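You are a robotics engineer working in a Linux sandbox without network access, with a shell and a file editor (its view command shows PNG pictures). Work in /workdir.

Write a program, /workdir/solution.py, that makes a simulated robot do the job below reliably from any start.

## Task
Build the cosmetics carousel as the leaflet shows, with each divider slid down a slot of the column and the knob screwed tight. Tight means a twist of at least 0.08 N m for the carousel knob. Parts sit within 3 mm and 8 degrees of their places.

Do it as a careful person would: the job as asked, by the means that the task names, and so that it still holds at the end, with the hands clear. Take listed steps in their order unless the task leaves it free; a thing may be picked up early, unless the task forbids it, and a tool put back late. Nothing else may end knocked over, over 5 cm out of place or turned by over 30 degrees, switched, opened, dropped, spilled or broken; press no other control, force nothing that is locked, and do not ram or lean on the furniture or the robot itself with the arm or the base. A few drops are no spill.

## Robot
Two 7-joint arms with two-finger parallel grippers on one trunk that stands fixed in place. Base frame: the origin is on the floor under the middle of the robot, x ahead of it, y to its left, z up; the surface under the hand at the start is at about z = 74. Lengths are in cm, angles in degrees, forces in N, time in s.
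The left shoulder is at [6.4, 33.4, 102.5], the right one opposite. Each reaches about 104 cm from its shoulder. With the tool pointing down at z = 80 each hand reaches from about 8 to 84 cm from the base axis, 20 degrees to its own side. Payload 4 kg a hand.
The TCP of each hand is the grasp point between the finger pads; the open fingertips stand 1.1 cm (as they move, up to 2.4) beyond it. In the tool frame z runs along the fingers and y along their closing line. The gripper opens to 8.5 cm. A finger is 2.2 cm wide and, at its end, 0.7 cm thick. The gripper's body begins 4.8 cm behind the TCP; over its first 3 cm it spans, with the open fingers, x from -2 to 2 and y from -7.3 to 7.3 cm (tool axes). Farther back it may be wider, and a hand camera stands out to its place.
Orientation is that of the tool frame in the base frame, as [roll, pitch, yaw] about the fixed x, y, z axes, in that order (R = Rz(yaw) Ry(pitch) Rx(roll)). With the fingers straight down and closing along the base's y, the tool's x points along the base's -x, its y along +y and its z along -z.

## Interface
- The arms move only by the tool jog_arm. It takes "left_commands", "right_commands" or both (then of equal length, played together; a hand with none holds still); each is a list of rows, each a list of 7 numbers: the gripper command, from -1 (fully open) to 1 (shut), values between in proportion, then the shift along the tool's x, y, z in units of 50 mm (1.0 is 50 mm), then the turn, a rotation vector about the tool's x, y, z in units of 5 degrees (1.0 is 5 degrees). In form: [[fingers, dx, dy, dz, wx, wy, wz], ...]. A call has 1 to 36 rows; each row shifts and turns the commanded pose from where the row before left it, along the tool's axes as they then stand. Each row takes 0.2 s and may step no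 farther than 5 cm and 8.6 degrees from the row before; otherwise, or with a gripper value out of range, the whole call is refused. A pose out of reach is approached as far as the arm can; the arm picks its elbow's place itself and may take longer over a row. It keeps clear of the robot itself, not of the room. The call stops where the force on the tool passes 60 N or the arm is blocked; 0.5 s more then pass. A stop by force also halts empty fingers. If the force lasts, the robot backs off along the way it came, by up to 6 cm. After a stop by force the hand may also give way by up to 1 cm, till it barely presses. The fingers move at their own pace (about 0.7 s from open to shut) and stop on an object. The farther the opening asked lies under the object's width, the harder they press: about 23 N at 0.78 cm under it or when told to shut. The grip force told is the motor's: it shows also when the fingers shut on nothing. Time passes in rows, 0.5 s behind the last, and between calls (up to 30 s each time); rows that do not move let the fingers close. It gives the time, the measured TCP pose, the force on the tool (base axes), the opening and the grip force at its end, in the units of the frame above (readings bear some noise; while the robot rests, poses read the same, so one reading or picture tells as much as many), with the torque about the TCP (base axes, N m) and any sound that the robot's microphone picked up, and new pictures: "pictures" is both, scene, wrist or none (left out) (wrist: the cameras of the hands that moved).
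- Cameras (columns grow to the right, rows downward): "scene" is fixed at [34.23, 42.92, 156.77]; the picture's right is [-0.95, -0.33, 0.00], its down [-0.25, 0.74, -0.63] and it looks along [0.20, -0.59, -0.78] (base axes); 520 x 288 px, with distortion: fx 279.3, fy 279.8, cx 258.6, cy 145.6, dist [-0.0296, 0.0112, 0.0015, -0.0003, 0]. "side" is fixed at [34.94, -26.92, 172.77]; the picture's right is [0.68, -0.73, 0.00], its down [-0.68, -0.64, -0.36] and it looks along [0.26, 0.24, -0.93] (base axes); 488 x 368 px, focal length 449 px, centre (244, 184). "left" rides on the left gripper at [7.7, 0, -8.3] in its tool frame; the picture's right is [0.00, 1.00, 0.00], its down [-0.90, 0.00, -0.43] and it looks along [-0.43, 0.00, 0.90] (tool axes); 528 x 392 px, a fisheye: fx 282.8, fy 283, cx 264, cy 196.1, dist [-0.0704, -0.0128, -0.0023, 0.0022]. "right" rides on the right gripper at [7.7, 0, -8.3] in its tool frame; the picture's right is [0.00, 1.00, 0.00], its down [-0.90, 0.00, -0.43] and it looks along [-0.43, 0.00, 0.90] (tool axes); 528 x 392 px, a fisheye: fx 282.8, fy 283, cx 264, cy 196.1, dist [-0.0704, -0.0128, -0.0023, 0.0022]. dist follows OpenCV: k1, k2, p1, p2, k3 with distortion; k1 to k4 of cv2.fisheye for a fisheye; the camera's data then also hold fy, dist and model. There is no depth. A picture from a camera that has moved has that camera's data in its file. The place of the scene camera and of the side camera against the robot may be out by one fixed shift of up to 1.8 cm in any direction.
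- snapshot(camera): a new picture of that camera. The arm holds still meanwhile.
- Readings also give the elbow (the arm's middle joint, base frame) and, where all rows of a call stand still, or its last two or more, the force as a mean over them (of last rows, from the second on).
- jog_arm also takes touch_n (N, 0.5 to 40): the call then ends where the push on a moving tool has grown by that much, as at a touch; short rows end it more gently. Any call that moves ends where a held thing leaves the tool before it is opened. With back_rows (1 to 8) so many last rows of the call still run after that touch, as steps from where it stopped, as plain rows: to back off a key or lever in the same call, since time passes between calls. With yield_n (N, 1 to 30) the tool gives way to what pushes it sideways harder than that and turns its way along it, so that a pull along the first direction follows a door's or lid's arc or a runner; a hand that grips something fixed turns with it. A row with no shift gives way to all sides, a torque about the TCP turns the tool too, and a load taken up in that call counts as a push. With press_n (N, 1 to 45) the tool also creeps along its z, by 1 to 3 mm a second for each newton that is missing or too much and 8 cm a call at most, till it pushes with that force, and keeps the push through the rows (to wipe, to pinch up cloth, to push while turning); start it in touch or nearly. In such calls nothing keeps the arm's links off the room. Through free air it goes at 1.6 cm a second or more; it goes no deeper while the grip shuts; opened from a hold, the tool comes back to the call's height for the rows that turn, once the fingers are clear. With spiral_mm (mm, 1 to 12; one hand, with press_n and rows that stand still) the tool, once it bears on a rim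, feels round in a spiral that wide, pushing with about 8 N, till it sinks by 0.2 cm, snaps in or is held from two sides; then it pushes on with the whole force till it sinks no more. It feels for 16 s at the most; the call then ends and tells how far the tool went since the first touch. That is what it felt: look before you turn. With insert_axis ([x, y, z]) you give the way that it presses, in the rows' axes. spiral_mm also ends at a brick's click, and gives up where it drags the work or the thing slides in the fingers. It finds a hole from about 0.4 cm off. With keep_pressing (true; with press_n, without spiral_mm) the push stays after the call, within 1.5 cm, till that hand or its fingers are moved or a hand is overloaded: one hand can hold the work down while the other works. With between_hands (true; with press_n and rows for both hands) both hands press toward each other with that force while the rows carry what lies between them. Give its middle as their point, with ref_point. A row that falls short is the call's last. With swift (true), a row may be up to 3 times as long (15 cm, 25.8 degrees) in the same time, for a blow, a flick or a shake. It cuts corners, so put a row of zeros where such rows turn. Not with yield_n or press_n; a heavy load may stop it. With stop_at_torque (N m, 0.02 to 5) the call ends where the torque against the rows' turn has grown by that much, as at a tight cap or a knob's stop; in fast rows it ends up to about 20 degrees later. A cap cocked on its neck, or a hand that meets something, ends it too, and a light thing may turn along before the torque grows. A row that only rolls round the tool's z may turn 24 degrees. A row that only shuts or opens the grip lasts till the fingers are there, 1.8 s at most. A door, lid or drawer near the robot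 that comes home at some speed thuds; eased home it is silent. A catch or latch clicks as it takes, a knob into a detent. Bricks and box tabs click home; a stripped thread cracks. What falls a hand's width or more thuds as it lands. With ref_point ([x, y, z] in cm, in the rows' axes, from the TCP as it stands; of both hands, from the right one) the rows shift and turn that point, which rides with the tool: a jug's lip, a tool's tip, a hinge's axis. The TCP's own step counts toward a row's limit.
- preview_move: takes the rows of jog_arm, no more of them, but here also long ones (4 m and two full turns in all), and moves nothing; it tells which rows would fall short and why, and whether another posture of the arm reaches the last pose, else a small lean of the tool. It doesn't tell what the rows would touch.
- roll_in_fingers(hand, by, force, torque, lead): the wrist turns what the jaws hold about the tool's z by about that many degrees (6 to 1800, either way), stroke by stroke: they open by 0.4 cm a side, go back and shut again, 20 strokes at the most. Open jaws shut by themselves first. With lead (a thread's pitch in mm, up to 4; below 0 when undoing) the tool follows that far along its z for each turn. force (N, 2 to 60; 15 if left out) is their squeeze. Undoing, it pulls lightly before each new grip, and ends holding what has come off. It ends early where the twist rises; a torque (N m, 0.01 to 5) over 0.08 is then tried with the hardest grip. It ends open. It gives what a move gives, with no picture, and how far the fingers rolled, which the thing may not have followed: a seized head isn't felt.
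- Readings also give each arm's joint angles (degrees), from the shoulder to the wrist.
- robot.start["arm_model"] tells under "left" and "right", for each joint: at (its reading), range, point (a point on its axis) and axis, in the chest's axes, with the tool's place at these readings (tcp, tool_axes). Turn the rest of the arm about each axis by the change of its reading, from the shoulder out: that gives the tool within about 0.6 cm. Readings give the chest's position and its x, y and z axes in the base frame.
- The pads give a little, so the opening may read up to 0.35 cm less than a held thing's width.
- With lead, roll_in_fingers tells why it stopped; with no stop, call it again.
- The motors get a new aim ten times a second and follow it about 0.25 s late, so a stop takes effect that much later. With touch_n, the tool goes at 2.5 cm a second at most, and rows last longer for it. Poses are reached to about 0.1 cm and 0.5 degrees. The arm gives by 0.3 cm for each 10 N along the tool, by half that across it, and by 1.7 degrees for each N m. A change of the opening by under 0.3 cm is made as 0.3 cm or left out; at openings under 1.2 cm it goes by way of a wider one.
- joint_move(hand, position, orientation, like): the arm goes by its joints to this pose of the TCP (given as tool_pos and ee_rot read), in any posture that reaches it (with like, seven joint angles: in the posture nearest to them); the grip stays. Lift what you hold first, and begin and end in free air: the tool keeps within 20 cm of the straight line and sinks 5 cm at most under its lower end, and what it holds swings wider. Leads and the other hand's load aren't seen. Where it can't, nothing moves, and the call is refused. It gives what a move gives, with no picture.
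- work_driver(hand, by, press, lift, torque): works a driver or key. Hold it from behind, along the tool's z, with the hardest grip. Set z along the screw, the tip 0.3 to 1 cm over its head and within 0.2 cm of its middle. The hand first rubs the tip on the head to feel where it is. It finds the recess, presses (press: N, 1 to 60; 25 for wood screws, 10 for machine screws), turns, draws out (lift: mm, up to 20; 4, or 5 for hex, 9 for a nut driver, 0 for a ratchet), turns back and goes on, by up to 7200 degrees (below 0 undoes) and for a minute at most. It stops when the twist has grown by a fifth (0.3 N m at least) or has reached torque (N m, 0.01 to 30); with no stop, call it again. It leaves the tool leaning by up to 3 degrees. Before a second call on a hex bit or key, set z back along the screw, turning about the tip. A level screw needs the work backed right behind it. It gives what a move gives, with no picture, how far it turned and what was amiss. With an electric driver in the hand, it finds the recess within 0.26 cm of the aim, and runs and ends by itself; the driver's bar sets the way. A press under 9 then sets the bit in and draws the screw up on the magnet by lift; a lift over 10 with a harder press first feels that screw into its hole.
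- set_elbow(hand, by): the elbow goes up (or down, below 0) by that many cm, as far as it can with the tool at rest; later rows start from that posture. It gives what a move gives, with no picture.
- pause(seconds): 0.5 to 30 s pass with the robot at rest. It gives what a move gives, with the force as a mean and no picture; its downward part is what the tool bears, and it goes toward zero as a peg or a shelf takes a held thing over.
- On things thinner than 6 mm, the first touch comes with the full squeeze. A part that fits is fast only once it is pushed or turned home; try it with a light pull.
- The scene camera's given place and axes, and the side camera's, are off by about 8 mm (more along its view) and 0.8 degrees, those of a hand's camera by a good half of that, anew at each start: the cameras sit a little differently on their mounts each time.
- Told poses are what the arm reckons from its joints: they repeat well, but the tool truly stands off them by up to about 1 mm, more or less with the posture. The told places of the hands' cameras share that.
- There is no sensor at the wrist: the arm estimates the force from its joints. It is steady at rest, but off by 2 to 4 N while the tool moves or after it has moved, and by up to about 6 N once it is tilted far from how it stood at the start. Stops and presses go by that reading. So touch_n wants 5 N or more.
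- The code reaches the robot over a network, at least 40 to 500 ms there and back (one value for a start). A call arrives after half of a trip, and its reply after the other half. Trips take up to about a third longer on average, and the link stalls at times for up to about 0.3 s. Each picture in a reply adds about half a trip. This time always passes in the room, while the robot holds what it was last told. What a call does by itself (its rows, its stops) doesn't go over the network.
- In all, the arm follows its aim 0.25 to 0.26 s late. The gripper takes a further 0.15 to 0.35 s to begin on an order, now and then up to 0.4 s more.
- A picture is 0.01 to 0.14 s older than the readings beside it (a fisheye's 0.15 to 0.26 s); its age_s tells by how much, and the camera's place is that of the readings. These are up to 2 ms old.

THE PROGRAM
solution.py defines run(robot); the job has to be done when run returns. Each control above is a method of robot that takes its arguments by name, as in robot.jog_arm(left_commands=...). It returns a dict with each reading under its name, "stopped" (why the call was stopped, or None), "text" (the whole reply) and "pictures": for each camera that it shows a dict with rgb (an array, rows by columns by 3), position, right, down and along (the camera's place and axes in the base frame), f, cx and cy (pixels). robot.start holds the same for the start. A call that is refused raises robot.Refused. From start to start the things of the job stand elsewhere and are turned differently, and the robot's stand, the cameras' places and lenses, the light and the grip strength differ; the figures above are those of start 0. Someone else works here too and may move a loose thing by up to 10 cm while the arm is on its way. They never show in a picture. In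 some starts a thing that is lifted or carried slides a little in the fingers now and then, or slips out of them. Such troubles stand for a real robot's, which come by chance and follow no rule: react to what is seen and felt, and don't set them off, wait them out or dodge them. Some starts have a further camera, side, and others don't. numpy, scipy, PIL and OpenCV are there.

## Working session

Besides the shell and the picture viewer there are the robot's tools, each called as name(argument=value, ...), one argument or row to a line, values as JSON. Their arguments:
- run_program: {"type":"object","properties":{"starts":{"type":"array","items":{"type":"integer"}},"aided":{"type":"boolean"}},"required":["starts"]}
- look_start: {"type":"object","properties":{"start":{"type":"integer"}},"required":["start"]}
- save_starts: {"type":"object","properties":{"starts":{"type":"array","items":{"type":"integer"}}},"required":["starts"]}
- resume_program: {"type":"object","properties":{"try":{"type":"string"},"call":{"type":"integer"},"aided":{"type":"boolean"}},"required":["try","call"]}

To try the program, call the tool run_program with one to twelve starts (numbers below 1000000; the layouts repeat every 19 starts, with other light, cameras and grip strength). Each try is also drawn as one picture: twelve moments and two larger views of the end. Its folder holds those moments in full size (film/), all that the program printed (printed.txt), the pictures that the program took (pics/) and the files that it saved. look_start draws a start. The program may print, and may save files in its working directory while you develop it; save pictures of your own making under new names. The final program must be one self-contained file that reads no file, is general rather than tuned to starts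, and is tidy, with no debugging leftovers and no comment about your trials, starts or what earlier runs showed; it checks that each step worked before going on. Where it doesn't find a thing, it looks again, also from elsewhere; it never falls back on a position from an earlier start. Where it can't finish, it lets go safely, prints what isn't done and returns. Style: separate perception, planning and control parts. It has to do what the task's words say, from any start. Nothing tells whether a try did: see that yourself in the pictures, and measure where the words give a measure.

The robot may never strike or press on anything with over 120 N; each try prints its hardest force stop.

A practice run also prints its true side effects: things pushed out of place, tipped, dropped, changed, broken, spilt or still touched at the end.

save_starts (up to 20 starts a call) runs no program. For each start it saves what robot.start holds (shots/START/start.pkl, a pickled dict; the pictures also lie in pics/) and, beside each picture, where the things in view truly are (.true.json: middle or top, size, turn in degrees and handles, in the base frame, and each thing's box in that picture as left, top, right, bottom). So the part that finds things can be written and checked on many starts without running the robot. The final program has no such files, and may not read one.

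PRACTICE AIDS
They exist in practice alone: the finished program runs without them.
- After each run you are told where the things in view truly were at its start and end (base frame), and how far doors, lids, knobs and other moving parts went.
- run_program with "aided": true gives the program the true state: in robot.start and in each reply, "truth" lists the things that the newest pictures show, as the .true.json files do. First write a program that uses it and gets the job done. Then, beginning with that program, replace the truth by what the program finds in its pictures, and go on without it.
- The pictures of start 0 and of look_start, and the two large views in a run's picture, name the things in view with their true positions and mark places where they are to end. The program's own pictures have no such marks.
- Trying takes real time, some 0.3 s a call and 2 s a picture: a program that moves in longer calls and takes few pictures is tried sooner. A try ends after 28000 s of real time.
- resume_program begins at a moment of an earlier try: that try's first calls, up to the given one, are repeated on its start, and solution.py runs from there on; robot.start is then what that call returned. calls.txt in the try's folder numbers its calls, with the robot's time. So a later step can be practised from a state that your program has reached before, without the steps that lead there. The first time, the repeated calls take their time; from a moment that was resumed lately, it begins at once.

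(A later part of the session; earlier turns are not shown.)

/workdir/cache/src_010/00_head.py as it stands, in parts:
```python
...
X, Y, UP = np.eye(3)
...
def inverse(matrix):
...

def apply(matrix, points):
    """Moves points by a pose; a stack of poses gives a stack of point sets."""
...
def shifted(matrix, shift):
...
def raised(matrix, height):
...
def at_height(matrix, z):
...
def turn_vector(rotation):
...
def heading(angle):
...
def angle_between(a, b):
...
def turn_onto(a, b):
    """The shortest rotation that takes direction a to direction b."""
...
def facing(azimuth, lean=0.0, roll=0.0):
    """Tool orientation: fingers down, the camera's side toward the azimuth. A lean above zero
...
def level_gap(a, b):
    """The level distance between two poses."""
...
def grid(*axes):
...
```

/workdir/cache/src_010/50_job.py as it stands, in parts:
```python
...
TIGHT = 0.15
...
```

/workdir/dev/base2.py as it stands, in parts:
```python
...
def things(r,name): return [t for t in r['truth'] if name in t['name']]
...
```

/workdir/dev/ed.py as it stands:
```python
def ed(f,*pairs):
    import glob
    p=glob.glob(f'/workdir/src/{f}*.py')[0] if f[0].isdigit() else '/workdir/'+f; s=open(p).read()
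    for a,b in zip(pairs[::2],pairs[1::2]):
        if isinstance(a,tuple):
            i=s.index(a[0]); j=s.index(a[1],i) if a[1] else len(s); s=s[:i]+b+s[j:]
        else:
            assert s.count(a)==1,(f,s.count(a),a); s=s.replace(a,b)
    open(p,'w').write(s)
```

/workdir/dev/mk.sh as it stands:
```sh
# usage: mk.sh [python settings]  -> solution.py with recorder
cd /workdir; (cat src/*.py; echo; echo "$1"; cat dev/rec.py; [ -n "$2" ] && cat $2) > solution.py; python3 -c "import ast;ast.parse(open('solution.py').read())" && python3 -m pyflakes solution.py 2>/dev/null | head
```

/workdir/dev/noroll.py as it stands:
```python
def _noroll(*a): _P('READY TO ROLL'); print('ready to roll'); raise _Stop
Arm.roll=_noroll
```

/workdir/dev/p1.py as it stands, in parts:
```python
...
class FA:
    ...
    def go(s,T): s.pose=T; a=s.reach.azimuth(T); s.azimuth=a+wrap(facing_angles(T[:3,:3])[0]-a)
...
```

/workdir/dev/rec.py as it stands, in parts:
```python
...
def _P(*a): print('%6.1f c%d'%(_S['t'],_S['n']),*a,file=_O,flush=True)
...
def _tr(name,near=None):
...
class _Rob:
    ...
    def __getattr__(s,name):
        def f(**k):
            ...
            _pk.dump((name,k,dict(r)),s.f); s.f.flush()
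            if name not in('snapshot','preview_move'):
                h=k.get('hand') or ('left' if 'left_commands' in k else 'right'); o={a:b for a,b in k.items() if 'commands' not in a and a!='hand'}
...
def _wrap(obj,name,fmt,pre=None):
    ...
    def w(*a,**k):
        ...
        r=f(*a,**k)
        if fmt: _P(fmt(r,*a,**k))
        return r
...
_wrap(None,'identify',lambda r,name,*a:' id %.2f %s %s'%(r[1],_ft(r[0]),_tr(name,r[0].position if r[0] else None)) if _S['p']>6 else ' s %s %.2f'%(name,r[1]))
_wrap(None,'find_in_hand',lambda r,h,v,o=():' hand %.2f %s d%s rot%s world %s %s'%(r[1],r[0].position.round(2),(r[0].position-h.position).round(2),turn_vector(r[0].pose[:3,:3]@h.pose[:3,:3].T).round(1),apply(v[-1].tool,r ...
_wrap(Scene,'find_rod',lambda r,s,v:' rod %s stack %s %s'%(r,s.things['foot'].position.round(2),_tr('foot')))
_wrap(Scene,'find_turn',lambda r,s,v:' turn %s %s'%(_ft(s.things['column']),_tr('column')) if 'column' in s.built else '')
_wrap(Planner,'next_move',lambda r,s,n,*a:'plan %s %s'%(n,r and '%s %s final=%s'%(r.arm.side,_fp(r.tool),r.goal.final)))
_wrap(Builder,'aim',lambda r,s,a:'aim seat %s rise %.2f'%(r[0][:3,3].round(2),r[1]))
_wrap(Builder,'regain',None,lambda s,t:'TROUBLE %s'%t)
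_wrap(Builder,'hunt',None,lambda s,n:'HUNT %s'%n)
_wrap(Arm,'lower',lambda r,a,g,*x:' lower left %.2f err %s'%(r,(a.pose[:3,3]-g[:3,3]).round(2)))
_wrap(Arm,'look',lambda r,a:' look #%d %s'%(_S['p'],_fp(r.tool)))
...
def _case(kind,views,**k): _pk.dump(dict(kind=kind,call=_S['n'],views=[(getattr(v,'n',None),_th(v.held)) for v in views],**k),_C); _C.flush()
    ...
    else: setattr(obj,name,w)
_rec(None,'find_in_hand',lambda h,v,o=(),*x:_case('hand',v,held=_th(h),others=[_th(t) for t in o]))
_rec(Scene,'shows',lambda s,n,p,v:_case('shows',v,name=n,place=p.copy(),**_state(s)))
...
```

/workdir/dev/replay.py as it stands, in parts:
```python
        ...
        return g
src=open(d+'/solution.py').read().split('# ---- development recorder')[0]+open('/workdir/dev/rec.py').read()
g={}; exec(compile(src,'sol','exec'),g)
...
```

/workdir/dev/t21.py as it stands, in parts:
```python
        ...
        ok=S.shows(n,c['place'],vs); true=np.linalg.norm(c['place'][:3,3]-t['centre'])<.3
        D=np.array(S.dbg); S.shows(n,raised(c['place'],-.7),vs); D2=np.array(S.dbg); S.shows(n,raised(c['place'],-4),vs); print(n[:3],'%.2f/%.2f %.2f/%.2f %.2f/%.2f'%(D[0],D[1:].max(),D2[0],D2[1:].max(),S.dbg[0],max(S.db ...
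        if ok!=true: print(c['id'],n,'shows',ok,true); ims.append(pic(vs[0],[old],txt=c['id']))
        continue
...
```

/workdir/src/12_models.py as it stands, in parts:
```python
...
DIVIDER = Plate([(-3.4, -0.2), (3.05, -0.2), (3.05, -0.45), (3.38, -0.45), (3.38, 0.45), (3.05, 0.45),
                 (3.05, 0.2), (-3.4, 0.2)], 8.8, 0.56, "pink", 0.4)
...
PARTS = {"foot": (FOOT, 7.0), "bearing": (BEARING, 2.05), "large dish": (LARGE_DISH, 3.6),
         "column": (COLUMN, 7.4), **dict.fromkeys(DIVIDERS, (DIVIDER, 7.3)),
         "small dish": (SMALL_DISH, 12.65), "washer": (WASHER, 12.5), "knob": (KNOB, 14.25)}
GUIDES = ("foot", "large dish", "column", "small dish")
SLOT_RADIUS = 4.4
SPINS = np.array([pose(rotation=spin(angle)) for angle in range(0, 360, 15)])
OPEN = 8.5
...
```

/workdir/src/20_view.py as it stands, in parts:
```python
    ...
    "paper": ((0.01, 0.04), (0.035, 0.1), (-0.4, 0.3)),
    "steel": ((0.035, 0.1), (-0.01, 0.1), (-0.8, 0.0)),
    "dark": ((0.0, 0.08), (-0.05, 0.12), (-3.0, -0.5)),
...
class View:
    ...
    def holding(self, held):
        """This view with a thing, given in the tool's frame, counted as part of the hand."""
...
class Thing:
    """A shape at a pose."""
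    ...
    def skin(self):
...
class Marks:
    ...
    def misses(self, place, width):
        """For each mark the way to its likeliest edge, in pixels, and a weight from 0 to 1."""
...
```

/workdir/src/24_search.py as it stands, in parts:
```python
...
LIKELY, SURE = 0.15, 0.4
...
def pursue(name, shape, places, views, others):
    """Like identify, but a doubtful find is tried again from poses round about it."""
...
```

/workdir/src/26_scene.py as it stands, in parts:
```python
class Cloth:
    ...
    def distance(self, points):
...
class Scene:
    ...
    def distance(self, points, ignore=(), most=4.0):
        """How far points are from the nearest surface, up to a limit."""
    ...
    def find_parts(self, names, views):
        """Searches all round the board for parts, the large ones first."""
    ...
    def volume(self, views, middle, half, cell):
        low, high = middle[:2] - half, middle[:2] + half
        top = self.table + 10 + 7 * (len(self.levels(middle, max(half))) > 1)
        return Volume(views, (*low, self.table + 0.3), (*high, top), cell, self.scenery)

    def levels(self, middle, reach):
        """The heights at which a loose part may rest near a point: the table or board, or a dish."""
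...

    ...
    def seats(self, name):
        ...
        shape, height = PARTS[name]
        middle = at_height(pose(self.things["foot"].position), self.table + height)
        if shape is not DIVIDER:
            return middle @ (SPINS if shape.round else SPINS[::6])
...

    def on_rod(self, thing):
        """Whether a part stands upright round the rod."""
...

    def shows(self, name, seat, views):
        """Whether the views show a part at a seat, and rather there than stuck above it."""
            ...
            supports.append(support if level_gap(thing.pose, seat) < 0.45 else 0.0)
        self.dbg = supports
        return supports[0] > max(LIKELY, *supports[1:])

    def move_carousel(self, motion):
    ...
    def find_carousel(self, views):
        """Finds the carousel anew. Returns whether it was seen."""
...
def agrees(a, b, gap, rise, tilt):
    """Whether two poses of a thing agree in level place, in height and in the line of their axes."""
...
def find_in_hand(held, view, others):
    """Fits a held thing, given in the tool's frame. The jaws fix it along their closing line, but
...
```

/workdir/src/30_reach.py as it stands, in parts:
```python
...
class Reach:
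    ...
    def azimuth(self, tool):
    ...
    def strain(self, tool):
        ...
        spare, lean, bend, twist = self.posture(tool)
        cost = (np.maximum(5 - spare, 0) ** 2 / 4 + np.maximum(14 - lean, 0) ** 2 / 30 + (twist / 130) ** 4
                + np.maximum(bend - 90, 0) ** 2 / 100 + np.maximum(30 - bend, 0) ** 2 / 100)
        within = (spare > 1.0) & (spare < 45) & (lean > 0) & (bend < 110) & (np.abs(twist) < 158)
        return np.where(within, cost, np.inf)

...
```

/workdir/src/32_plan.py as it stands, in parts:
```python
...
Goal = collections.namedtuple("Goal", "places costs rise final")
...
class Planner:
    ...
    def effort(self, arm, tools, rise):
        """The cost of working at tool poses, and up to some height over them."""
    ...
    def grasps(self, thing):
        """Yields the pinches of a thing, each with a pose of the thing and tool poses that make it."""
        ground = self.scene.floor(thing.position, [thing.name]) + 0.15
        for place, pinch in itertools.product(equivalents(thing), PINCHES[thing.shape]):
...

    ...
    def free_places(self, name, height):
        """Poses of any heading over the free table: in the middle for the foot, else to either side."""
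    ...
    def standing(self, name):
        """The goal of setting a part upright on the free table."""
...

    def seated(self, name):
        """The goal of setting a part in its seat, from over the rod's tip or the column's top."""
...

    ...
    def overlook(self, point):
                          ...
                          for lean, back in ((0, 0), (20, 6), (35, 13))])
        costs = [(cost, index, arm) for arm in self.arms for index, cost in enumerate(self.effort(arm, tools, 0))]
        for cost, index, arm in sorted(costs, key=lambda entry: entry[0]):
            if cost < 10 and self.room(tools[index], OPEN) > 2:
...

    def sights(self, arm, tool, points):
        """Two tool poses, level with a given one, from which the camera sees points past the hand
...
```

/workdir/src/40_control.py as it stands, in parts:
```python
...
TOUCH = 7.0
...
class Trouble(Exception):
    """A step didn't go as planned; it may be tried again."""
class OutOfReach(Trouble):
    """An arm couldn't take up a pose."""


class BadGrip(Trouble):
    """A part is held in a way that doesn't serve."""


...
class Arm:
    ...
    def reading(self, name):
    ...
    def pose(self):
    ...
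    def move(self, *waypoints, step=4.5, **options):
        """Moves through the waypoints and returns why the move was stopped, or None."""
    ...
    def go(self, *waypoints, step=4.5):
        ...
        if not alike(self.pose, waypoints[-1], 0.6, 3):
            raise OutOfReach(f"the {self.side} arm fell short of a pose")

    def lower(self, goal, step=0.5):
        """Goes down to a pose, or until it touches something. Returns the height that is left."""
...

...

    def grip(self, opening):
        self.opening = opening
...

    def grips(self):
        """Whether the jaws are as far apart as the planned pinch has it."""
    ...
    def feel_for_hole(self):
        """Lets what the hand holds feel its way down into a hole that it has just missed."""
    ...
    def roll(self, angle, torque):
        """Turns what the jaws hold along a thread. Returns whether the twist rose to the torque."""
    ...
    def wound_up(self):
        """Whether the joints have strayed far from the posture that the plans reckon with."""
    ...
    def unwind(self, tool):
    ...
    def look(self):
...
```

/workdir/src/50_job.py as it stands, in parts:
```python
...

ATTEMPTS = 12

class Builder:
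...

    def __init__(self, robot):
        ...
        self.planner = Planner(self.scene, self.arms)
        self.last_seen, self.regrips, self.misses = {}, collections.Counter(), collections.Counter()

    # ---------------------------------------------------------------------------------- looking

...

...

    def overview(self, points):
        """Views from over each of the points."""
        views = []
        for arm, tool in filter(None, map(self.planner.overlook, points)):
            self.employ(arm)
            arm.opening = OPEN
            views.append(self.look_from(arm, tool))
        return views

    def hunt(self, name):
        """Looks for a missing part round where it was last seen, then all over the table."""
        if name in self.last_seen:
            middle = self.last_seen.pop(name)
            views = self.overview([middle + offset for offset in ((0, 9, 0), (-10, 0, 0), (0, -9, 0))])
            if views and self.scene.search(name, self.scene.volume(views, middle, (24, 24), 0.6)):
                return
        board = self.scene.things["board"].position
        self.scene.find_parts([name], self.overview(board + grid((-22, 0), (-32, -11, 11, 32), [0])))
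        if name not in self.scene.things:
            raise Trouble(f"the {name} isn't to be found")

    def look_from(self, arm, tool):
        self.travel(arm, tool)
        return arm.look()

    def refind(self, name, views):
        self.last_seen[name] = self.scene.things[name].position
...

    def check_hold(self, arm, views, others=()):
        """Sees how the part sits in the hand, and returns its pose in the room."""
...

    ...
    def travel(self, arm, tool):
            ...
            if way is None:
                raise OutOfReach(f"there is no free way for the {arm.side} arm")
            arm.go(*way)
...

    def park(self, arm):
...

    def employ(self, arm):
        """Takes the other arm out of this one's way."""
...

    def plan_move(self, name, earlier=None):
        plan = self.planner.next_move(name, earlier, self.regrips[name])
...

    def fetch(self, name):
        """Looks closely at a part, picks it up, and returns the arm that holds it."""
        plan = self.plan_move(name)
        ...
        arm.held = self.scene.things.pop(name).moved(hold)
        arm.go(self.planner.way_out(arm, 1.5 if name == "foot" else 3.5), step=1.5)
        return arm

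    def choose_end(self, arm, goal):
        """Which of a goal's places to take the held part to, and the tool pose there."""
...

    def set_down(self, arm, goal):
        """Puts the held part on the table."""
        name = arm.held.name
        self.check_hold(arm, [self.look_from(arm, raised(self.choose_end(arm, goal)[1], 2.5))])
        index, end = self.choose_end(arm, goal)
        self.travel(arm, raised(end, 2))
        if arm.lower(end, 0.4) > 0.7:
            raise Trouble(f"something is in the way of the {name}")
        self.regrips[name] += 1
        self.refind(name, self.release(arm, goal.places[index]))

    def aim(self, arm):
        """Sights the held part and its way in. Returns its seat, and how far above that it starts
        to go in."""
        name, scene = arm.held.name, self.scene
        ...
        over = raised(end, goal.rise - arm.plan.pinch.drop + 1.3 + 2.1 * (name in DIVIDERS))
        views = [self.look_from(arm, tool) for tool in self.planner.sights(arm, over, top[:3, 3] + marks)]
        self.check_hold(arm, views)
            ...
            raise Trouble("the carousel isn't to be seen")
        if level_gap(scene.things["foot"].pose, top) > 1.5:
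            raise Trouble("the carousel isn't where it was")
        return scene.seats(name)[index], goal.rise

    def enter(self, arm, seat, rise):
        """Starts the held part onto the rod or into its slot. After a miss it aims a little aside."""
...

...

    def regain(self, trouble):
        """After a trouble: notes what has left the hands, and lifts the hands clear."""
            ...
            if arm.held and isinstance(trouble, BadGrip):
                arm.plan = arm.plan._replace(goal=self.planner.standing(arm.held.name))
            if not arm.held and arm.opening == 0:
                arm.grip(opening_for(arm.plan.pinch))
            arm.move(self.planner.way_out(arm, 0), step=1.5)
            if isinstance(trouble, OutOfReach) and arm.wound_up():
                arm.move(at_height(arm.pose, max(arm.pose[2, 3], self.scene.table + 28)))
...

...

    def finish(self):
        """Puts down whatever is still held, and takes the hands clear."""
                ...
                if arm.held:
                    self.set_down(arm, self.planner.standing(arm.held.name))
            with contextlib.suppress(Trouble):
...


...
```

```bash
cd /workdir; cat > /tmp/e.py <<'E'
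import sys; sys.path.insert(0,'/workdir/dev')
from ed import ed
ed('26','''        self.dbg = supports
        return supports[0] > max(LIKELY, *supports[1:])
''','''        return supports[0] > max(LIKELY, max(supports[1:]) - 0.03)
''',
('    def levels','    def refind'),'''    def floors(self, middle, reach):
        """The heights at which a loose part may rest near a point: the table or board, or the carousel."""
        tops = [self.table + height for name, height in FLOORS.items() if name in self.built]
        near = tops and np.linalg.norm((self.things["foot"].position - middle)[:2]) < reach + 8
        return [self.table + 0.6] + (tops[-2:] if near else [])

    def search(self, name, volume, hints=()):
        """Looks for a part in a volume and notes it if it is there."""
        shape, others = PARTS[name][0], self.others(name)
        middle = volume.points.mean((0, 1, 2))
        guesses = volume.guesses(shape, self.floors(middle, middle[1] - volume.low[1]), others, 6)
        guesses = [place for place in guesses if self.upholds(Thing(name, shape, place))]
        return self.note(*pursue(name, shape, [*hints, *guesses], volume.views, others))

    def upholds(self, thing):
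        """Whether there is something for a thing to rest on."""
        return self.distance(thing.skin(), [thing.name]).min() < 1.6

    def note(self, thing, score):
        if score > LIKELY and self.upholds(thing):
            if angle_between(thing.axis, UP) < 2.5:
                thing.pose[:3, :3] = turn_onto(thing.axis, UP) @ thing.pose[:3, :3]
            self.things[thing.name] = thing
            return thing
        return None

''','''        top = self.table + 10 + 7 * (len(self.levels(middle, max(half))) > 1)
''','''        top = max(self.floors(middle, max(half))) + 9.5
''','''    def on_rod(self''','''    def seat_of(self, name):
        """The seat in which a part is known to lie, or None."""
        if "foot" not in self.built or name not in self.things:
            return None
        place = self.things[name].pose
        return next((seat for seat in self.seats(name) if agrees(place, seat, 0.4, 0.3, 6)), None)

    def on_rod(self''')
ed('12','SLOT_RADIUS = 4.4','FLOORS = {"foot": 1.6, "large dish": 2.9, "small dish": 12.3}\nSLOT_RADIUS = 4.4')
ed('20','"steel": ((0.035, 0.1), (-0.01, 0.1), (-0.8, 0.0))','"steel": ((0.035, 0.1), (-0.01, 0.1), (-0.8, 0.15))')
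ed('30','''        cost = (np.maximum(5 - spare''','''        across = -np.sign(self.shoulder[1]) * self.azimuth(tool)
        cost = (np.maximum(5 - spare''','''np.maximum(30 - bend, 0) ** 2 / 100)
''','''np.maximum(30 - bend, 0) ** 2 / 100
                + np.maximum(across - 56, 0) ** 2 / 100)
''','(np.abs(twist) < 158)','(np.abs(twist) < 158) & (across < 75)')
ed('32','[thing.name]) + 0.15','[thing.name]) + 0.06',
'''    def seated(self''','''    def as_held(self, arm):
        """The goal of setting a part on the free table in the way that it hangs in the hand."""
        hanging = pose(rotation=(arm.pose @ arm.held.pose)[:3, :3])
        places = self.free_places(arm.held.name, -apply(hanging, arm.held.shape.skin)[:, 2].min()) @ hanging
        return Goal(places, 0.01 * np.linalg.norm(places[:, :3, 3] - arm.pose[:3, 3], axis=1), 4.0, False)

    def seated(self''',
'''        costs = [(cost, index, arm) for arm in self.arms for index, cost in enumerate(self.effort(arm, tools, 0))]
''','''        costs = [(cost + 0.02 * level_gap(arm.pose, tools[index]), index, arm)
                 for arm in self.arms if not arm.held for index, cost in enumerate(self.effort(arm, tools, 0))]
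''')
ed('40',('    def lower','    def grip('),'''    def lower(self, *waypoints, step=0.5, touch=TOUCH):
        """Goes down through the waypoints, or until it touches something. Returns the height that is left."""
        for _ in range(4):
            before = self.pose[2, 3]
            ahead = [waypoint for waypoint in waypoints[:-1] if waypoint[2, 3] < before]
            stopped = self.move(*ahead, waypoints[-1], step=step, touch_n=touch)
            left, bears = self.pose[2, 3] - waypoints[-1][2, 3], self.reading("force")[2] > touch - 2
            if not stopped or bears or left < 0.2 or before - self.pose[2, 3] < 0.15:
                break
        return left

''')
ed('50',('    def overview','    def look_from'),'''    def overview(self, points):
        """Views from over each of the points."""
        views = []
        for arm, tool in filter(None, map(self.planner.overlook, points)):
            with contextlib.suppress(OutOfReach):
                self.employ(arm)
                arm.opening = OPEN
                views.append(self.look_from(arm, tool))
        return views

    def hunt(self, name):
        """Looks for a missing part round where it was last seen, then all over the table."""
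        scene = self.scene
        if name in self.last_seen:
            middle = self.last_seen.pop(name)
            views = self.overview([middle + offset for offset in ((0, 9, 0), (-8, 0, 0), (0, -9, 0))])
            if views and scene.search(name, scene.volume(views, middle, (24, 24), 0.6), scene.seats(name)[:4]):
                return
        scene.find_parts([name], self.overview(scene.things["board"].position
                                               + grid((-22, 0), (-32, -11, 11, 32), [0])))
        if name not in scene.things:
            raise Trouble(f"the {name} isn't to be found")

''',('    def check_hold','    # ------'),'''    def look_at_hold(self, arm, tool=None):
        """Takes a view, from a tool pose if one is given, and sees how the part sits in the hand."""
        view = arm.look() if tool is None else self.look_from(arm, tool)
        arm.held = find_in_hand(arm.held, view, self.scene.others())
        return view.holding(arm.held)

''',
('    def employ','    def plan_move'),'''    def unwind(self, arm):
        """Brings an arm, by its joints, into an easy posture high over the table."""
        arm.move(at_height(arm.pose, max(arm.pose[2, 3], self.scene.table + 28)))
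        arm.unwind(pose([50, 0.7 * arm.reach.shoulder[1], self.scene.table + 33], facing(0)))

    def employ(self, arm):
        """Takes the other arm out of this one's way, and readies this one."""
        self.park(self.arms[arm is self.arms[0]])
        if arm.wound_up():
            self.unwind(arm)

''',
('    def set_down','    def aim'),'''    def set_down(self, arm, goal):
        """Puts the held part on the table."""
        name = arm.held.name
        self.look_at_hold(arm, raised(self.choose_end(arm, goal)[1], 2.5))
        index, end = self.choose_end(arm, goal)
        self.travel(arm, raised(end, 2))
        if arm.lower(end, step=0.4) > 0.7 and not self.misses[name]:
            self.misses[name] += 1
            raise Trouble(f"something is in the way of the {name}")
        self.regrips[name] += 1
        self.refind(name, self.release(arm, goal.places[index]))

''',
('        views = [self.look_from(arm, tool) for tool in self.planner.sights','        if level_gap(scene.things["foot"]'),'''        sights = self.planner.sights(arm, over, top[:3, 3] + marks)
        if not scene.find_carousel([self.look_at_hold(arm, tool) for tool in sights]):
            scene.find_carousel([self.look_at_hold(arm, shifted(over, (-2, y, 9))) for y in (-7, 7)])
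            raise Trouble("the carousel isn't to be seen")
''',
('    def enter','    def regain'),'''    def enter(self, arm, entry):
        """Starts the held part onto the rod or into its slot. After a miss it aims a little aside."""
        name = arm.held.name
        aim = shifted(entry, 0.12 * min(self.misses[name], 1) * heading(137 * self.misses[name]))
        over = raised(aim @ inverse(arm.held.pose), 1.4)
        arm.go(at_height(over, max(arm.pose[2, 3], over[2, 3])), over, step=2.5)
        self.look_at_hold(arm)
        tool, (depth, needed) = aim @ inverse(arm.held.pose), (0.9, 0.22) if name == "knob" else (1.2, 0.6)
        if depth - arm.lower(raised(tool, 0.4), raised(tool, -depth), step=0.25) < needed and "dish" not in name:
            arm.feel_for_hole()
        return self.is_in(arm, entry, needed)

    def is_in(self, arm, entry, depth):
        """Whether the held part's lower end is seen to be so far down the rod or the slot."""
        self.look_at_hold(arm)
        nose = np.array([3.2 * (arm.held.shape is DIVIDER), 0, -arm.held.shape.half[2]])
        way = apply(arm.pose @ arm.held.pose, nose) - apply(entry, nose)
        return arm.grips() and way[2] < -depth and np.hypot(*way[:2]) < 0.55

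    def slide_home(self, arm, seat, entry):
        """Takes a part that has entered down to its seat. One that sticks on its way is left to slide."""
        way = (arm.pose @ arm.held.pose)[2, 3] - seat[2, 3] - arm.plan.pinch.drop
        return way < 0.15 or arm.lower(raised(arm.pose, -way), touch=12.0) < 1 or self.is_in(arm, entry, 0.6)

    def insert(self, arm):
        """Takes the held part to its seat, and sees whether it sits there."""
        name = arm.held.name
        seat, entry = self.aim(arm)
        if not (self.enter(arm, entry) and (name == "knob" or self.slide_home(arm, seat, entry))):
            self.misses[name] += 1
            raise Trouble(f"the {name} didn't go in")
        self.tight = name == "knob" and any(arm.roll(900, TIGHT) for _ in range(5))
        views = self.release(arm, seat)
        if not self.scene.shows(name, seat, views):
            self.refind(name, views)

    def advance(self, name):
        """Takes the next step with a part, and notes it as built in once it is seen in its seat."""
        arm = next((arm for arm in self.arms if arm.held), None)
        if arm is None and name not in self.scene.things:
            self.hunt(name)
        elif arm is None:
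            self.fetch(name)
        elif arm.plan.goal.final:
            self.insert(arm)
        else:
            self.set_down(arm, arm.plan.goal)
        seat = self.scene.seat_of(name)
        if seat is not None and (name != "knob" or self.tight) and (name != "foot" or self.regrips[name]):
            self.scene.things[name].pose = seat
            self.scene.built.append(name)

''',
'        return scene.seats(name)[index], goal.rise\n','        return scene.seats(name)[index], raised(scene.seats(name)[index], goal.rise)\n',
'''Returns its seat, and how far above that it starts
        to go in."""''','''Returns its seat, and the pose above that at which
        it starts to go in."""''',
'''picks it up, and returns the arm that holds it."""''','''and picks it up."""''','''step=1.5)
        return arm
''','''step=1.5)
''',
'goal=self.planner.standing(arm.held.name))\n            if not','goal=self.planner.as_held(arm))\n            if not',
('            if isinstance(trouble, OutOfReach) and arm.wound_up()','    def finish'),'''        if isinstance(trouble, OutOfReach):
            self.unwind(trouble.arm)

    def install(self, name):
        """Works on a part until it is built in."""
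        troubles = []
        while name not in self.scene.built:
            if len(troubles) + self.regrips[name] > PATIENCE:
                raise Trouble(f"gave up on the {name}: {troubles[-1] if troubles else 'it does not stay in place'}")
            try:
                self.advance(name)
            except Trouble as trouble:
                troubles.append(trouble)
                with contextlib.suppress(Trouble):
                    self.regain(trouble)

''','self.set_down(arm, self.planner.standing(arm.held.name))','self.set_down(arm, self.planner.as_held(arm))',
'ATTEMPTS = 12','PATIENCE = 14',
'self.last_seen, self.regrips, self.misses = {}, collections.Counter(), collections.Counter()','self.last_seen, self.tight = {}, False\n        self.regrips, self.misses = collections.Counter(), collections.Counter()',
'raise OutOfReach(f"there is no free way for the {arm.side} arm")','raise OutOfReach(arm, "has no free way to")',
'''        if not self.scene.shows(name, seat, views):
            self.refind(name, views)
''','''        if not self.scene.shows(name, seat, views):
            self.refind(name, views)
        if self.scene.seat_of(name) is None or name == "knob" and not self.tight:
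            raise Trouble(f"the {name} doesn't sit right")
''')
ed('40','''    """An arm couldn't take up a pose."""
''','''    """An arm couldn't take up a pose."""

    def __init__(self, arm, how):
        super().__init__(f"the {arm.side} arm {how} a pose")
        self.arm = arm
''','OutOfReach(f"the {self.side} arm fell short of a pose")','OutOfReach(self, "fell short of")')
ed('26',('    def seat_of','    def on_rod'),'''    def seat_of(self, name):
        """The seat in which a part is known to lie, or None."""
        if name not in self.things:
            return None
        place = self.things[name].pose
        seats = [seat for seat in self.seats(name) if agrees(place, seat, 0.4, 0.3, 6)]
        return max(seats, key=lambda seat: seat[:3, 0] @ place[:3, 0], default=None)

''','''        middle = at_height(pose(self.things["foot"].position), self.table + height)
''','''        if "foot" not in self.things:
            return SPINS[:0]
        middle = at_height(pose(self.things["foot"].position), self.table + height)
''')
ed('dev/rec.py',("_wrap(None,'find_in_hand'","_wrap(Scene,'find_rod'"),'''_wrap(None,'find_in_hand',lambda r,h,v,o:' hand d%s rot%s world %s t%.0f %s'%((r.position-h.position).round(2),turn_vector(r.pose[:3,:3]@h.pose[:3,:3].T).round(1),apply(v.tool,r.position).round(2),angle_between(v.tool[:3,:3]@r.axis,UP),_tr(h.name,apply(v.tool,r.position))))
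_wrap(Scene,'shows',lambda r,s,n,p,v:' shows %s %s %s'%(r,p[:3,3].round(2),_tr(n,p[:3,3])))
''',"'aim seat %s rise %.2f'%(r[0][:3,3].round(2),r[1])","'aim seat %s'%r[0][:3,3].round(2)",
"lambda r,a,g,*x:' lower left %.2f err %s'%(r,(a.pose[:3,3]-g[:3,3]).round(2))","lambda r,a,*g,**k:' lower left %.2f'%r",
"_case('hand',v,held","_case('hand',[v],held","if fmt: _P(fmt(r,*a,**k))","if fmt and fmt(r,*a,**k): _P(fmt(r,*a,**k))","if name not in('snapshot','preview_move'):","if name not in('snapshot','preview_move','set_elbow'):")
ed('dev/t21.py',("        D=np.array","        if ok!=true"),"")
E
python3 /tmp/e.py; sh dev/mk.sh "PATIENCE=8" dev/noroll.py; sed -n '/def hunt/,$p' src/50_job.py | head -0; cat dev/p1.py
```

```text
# planner dry run on cached surveys
from sv import *
class FA:
    def __init__(s,side,st,cam):
        s.side=side; s.reach=Reach(side,st); s.camera=cam; s.opening=s.width=OPEN; s.held=None; s.park()
    def park(s): s.pose=pose([32,48 if s.side=='left' else -48,102],facing(0)); s.azimuth=0
    def sweep(s,w,step=4.5,ts=8.): return s.reach.sweep(s.pose,s.azimuth,w,step,ts)
    def go(s,T): s.pose=T; a=s.reach.azimuth(T); s.azimuth=a+wrap(facing_angles(T[:3,:3])[0]-a)
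def scene_of(n):
    st,cams,views,T=survey_log(n); P,C=pickle.load(open(f'cache/{n}.pkl','rb')); S=Scene()
    for k,p in P.items(): S.things[k]=Thing(k,PARTS[k][0] if k in PARTS else {'board':BOARD,'leaflet':LEAFLET}.get(k,HOLDER),p)
    c=Cloth.__new__(Cloth); c.__dict__=C; S.scenery=[S.things['leaflet'],c]; S.survey_views=views
    k=S.things['knob']; tk=[t for t in T if t.name=='knob'][0]
    k.pose=pose(tk.position,{13:turn([0,73,0]),5:spin(60)@turn([0,90,0])}.get(n%19,turn([tk.tilt,0,0])))
    return S,[FA(h,st,cams[h]) for h in('left','right')]
fa=lambda T:'%d/%d'%tuple(facing_angles(T[:3,:3])[:2].round())
if __name__=='__main__':
  for n in eval(sys.argv[1]):
    S,arms=scene_of(n); PL=Planner(S,arms); out=[]; t0=time.time()
    def travel(a,T):
        w=PL.route(a,T)
        if w is None: out.append('NOROUTE')
        a.go(T)
    for name in PARTS:
        for k in range(4):
            p=PL.next_move(name,None,k)
            if not p: out.append(name+' NOPLAN'); break
            a=p.arm; a.opening=a.width=opening_for(p.pinch)
            for o in arms:
                if o is not a: T=o.pose; az=o.azimuth; o.park(); G=o.pose; o.pose=T; o.azimuth=az; travel(o,G)
            for T in PL.peeks(a,p.tool): travel(a,T)
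            th=S.things.pop(name); pl=min(equivalents(th),key=lambda q:np.linalg.norm(apply(q,np.array(p.pinch.anchor,float))-p.tool[:3,3])+9*np.linalg.norm(q[:3,:3]@p.pinch.axis-p.tool[:3,1]))
            a.held=th.moved(p.hold); a.width=p.pinch.width; a.go(raised(p.tool,3))
            E_=PL.ends(a,a.held.pose,p.pinch,p.goal); end=E_[0][PL.best_end(name,p.pinch,*E_)[0]]
            if p.goal.final:
                top=raised(end,p.goal.rise+1.2-p.pinch.drop); f=S.things['foot'].position
                pts=np.array([[f[0],f[1],z] for z in(86.5,87.2,88)]); ss=PL.sights(a,top,pts)
                for T in ss: travel(a,T)
                if len(ss)<2: out.append('ONESIGHT')
            else: travel(a,raised(end,3))
            S.things[name]=th.moved(raised(end,-p.pinch.drop)@a.held.pose); a.held=None; a.width=a.opening; a.go(raised(end,p.goal.rise+2 if p.goal.final else 5))
            if name[:3] in("col","kno") or not p.goal.final and name!="foot": out.append(f"{name[:3]}{a.side[0].upper()} {fa(p.tool)}>{fa(end)}"+('' if p.goal.final else '@%d,%d'%tuple(end[:2,3])))
            if p.goal.final or name=='foot': S.built.append(name); break
    print(n%19,round(time.time()-t0),' '.join(out),flush=True)
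```

```bash
cd /workdir; ls; ls src dev runs; wc -l src/*.py
```

```text
cache
dev
pics
runs
shots
solution.py
src
start0
tools_truth.py
v
dev:
a1.py
ba.py
base.py
base2.py
c1.py
cal1.py
cal_0.0.pkl
cal_0.5.pkl
crop.py
cs.py
e1.py
e2.py
e3.py
ed.py
f1.py
f2.py
f3.py
fingers.pkl
fingers0.01.pkl
fingers0.6.pkl
ih.py
lib.py
m2.py
mk.sh
mont.py
noroll.py
ov1.py
ov2.py
ov3.py
p1.py
p2.sh
p3.sh
plan_view.py
probe.py
r1.py
rec.py
replay.py
rl.py
sv.py
t1.py
t10.py
t11.py
t12.py
t13.py
t14.py
t15.py
t16.py
t17.py
t18.py
t19.py
t2.py
t20.py
t21.py
t3.py
t4.py
t5.py
t6.py
t7.py
t8.py
t9.py
v.sh
w.sh
x1.py

runs:
002_start1
003_start0
003_start10
003_start13
003_start14
004_start13
004_start15
004_start3
004_start4
004_start7
005_start13
005_start15
005_start3
005_start7
006_start19
006_start20
006_start21
006_start22
006_start23
006_start24
006_start25
006_start26
006_start27
006_start28
006_start29
006_start30
007_start28
007_start31
007_start32
007_start33
007_start34
007_start35
007_start36
007_start37
008_start19
008_start21
008_start22
008_start25
009_start21
010_start19
010_start20
010_start21
010_start22
010_start24
010_start25
010_start28
010_start29
011_start21
011_start24
011_start29
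011_start38
011_start43
011_start47
012_start21

src:
00_head.py
10_shapes.py
12_models.py
20_view.py
22_camera.py
24_search.py
26_scene.py
30_reach.py
32_plan.py
40_control.py
50_job.py
  136 src/00_head.py
  123 src/10_shapes.py
  114 src/12_models.py
  288 src/20_view.py
   43 src/22_camera.py
  171 src/24_search.py
  243 src/26_scene.py
   61 src/30_reach.py
  297 src/32_plan.py
  168 src/40_control.py
  307 src/50_job.py
 1951 total
```

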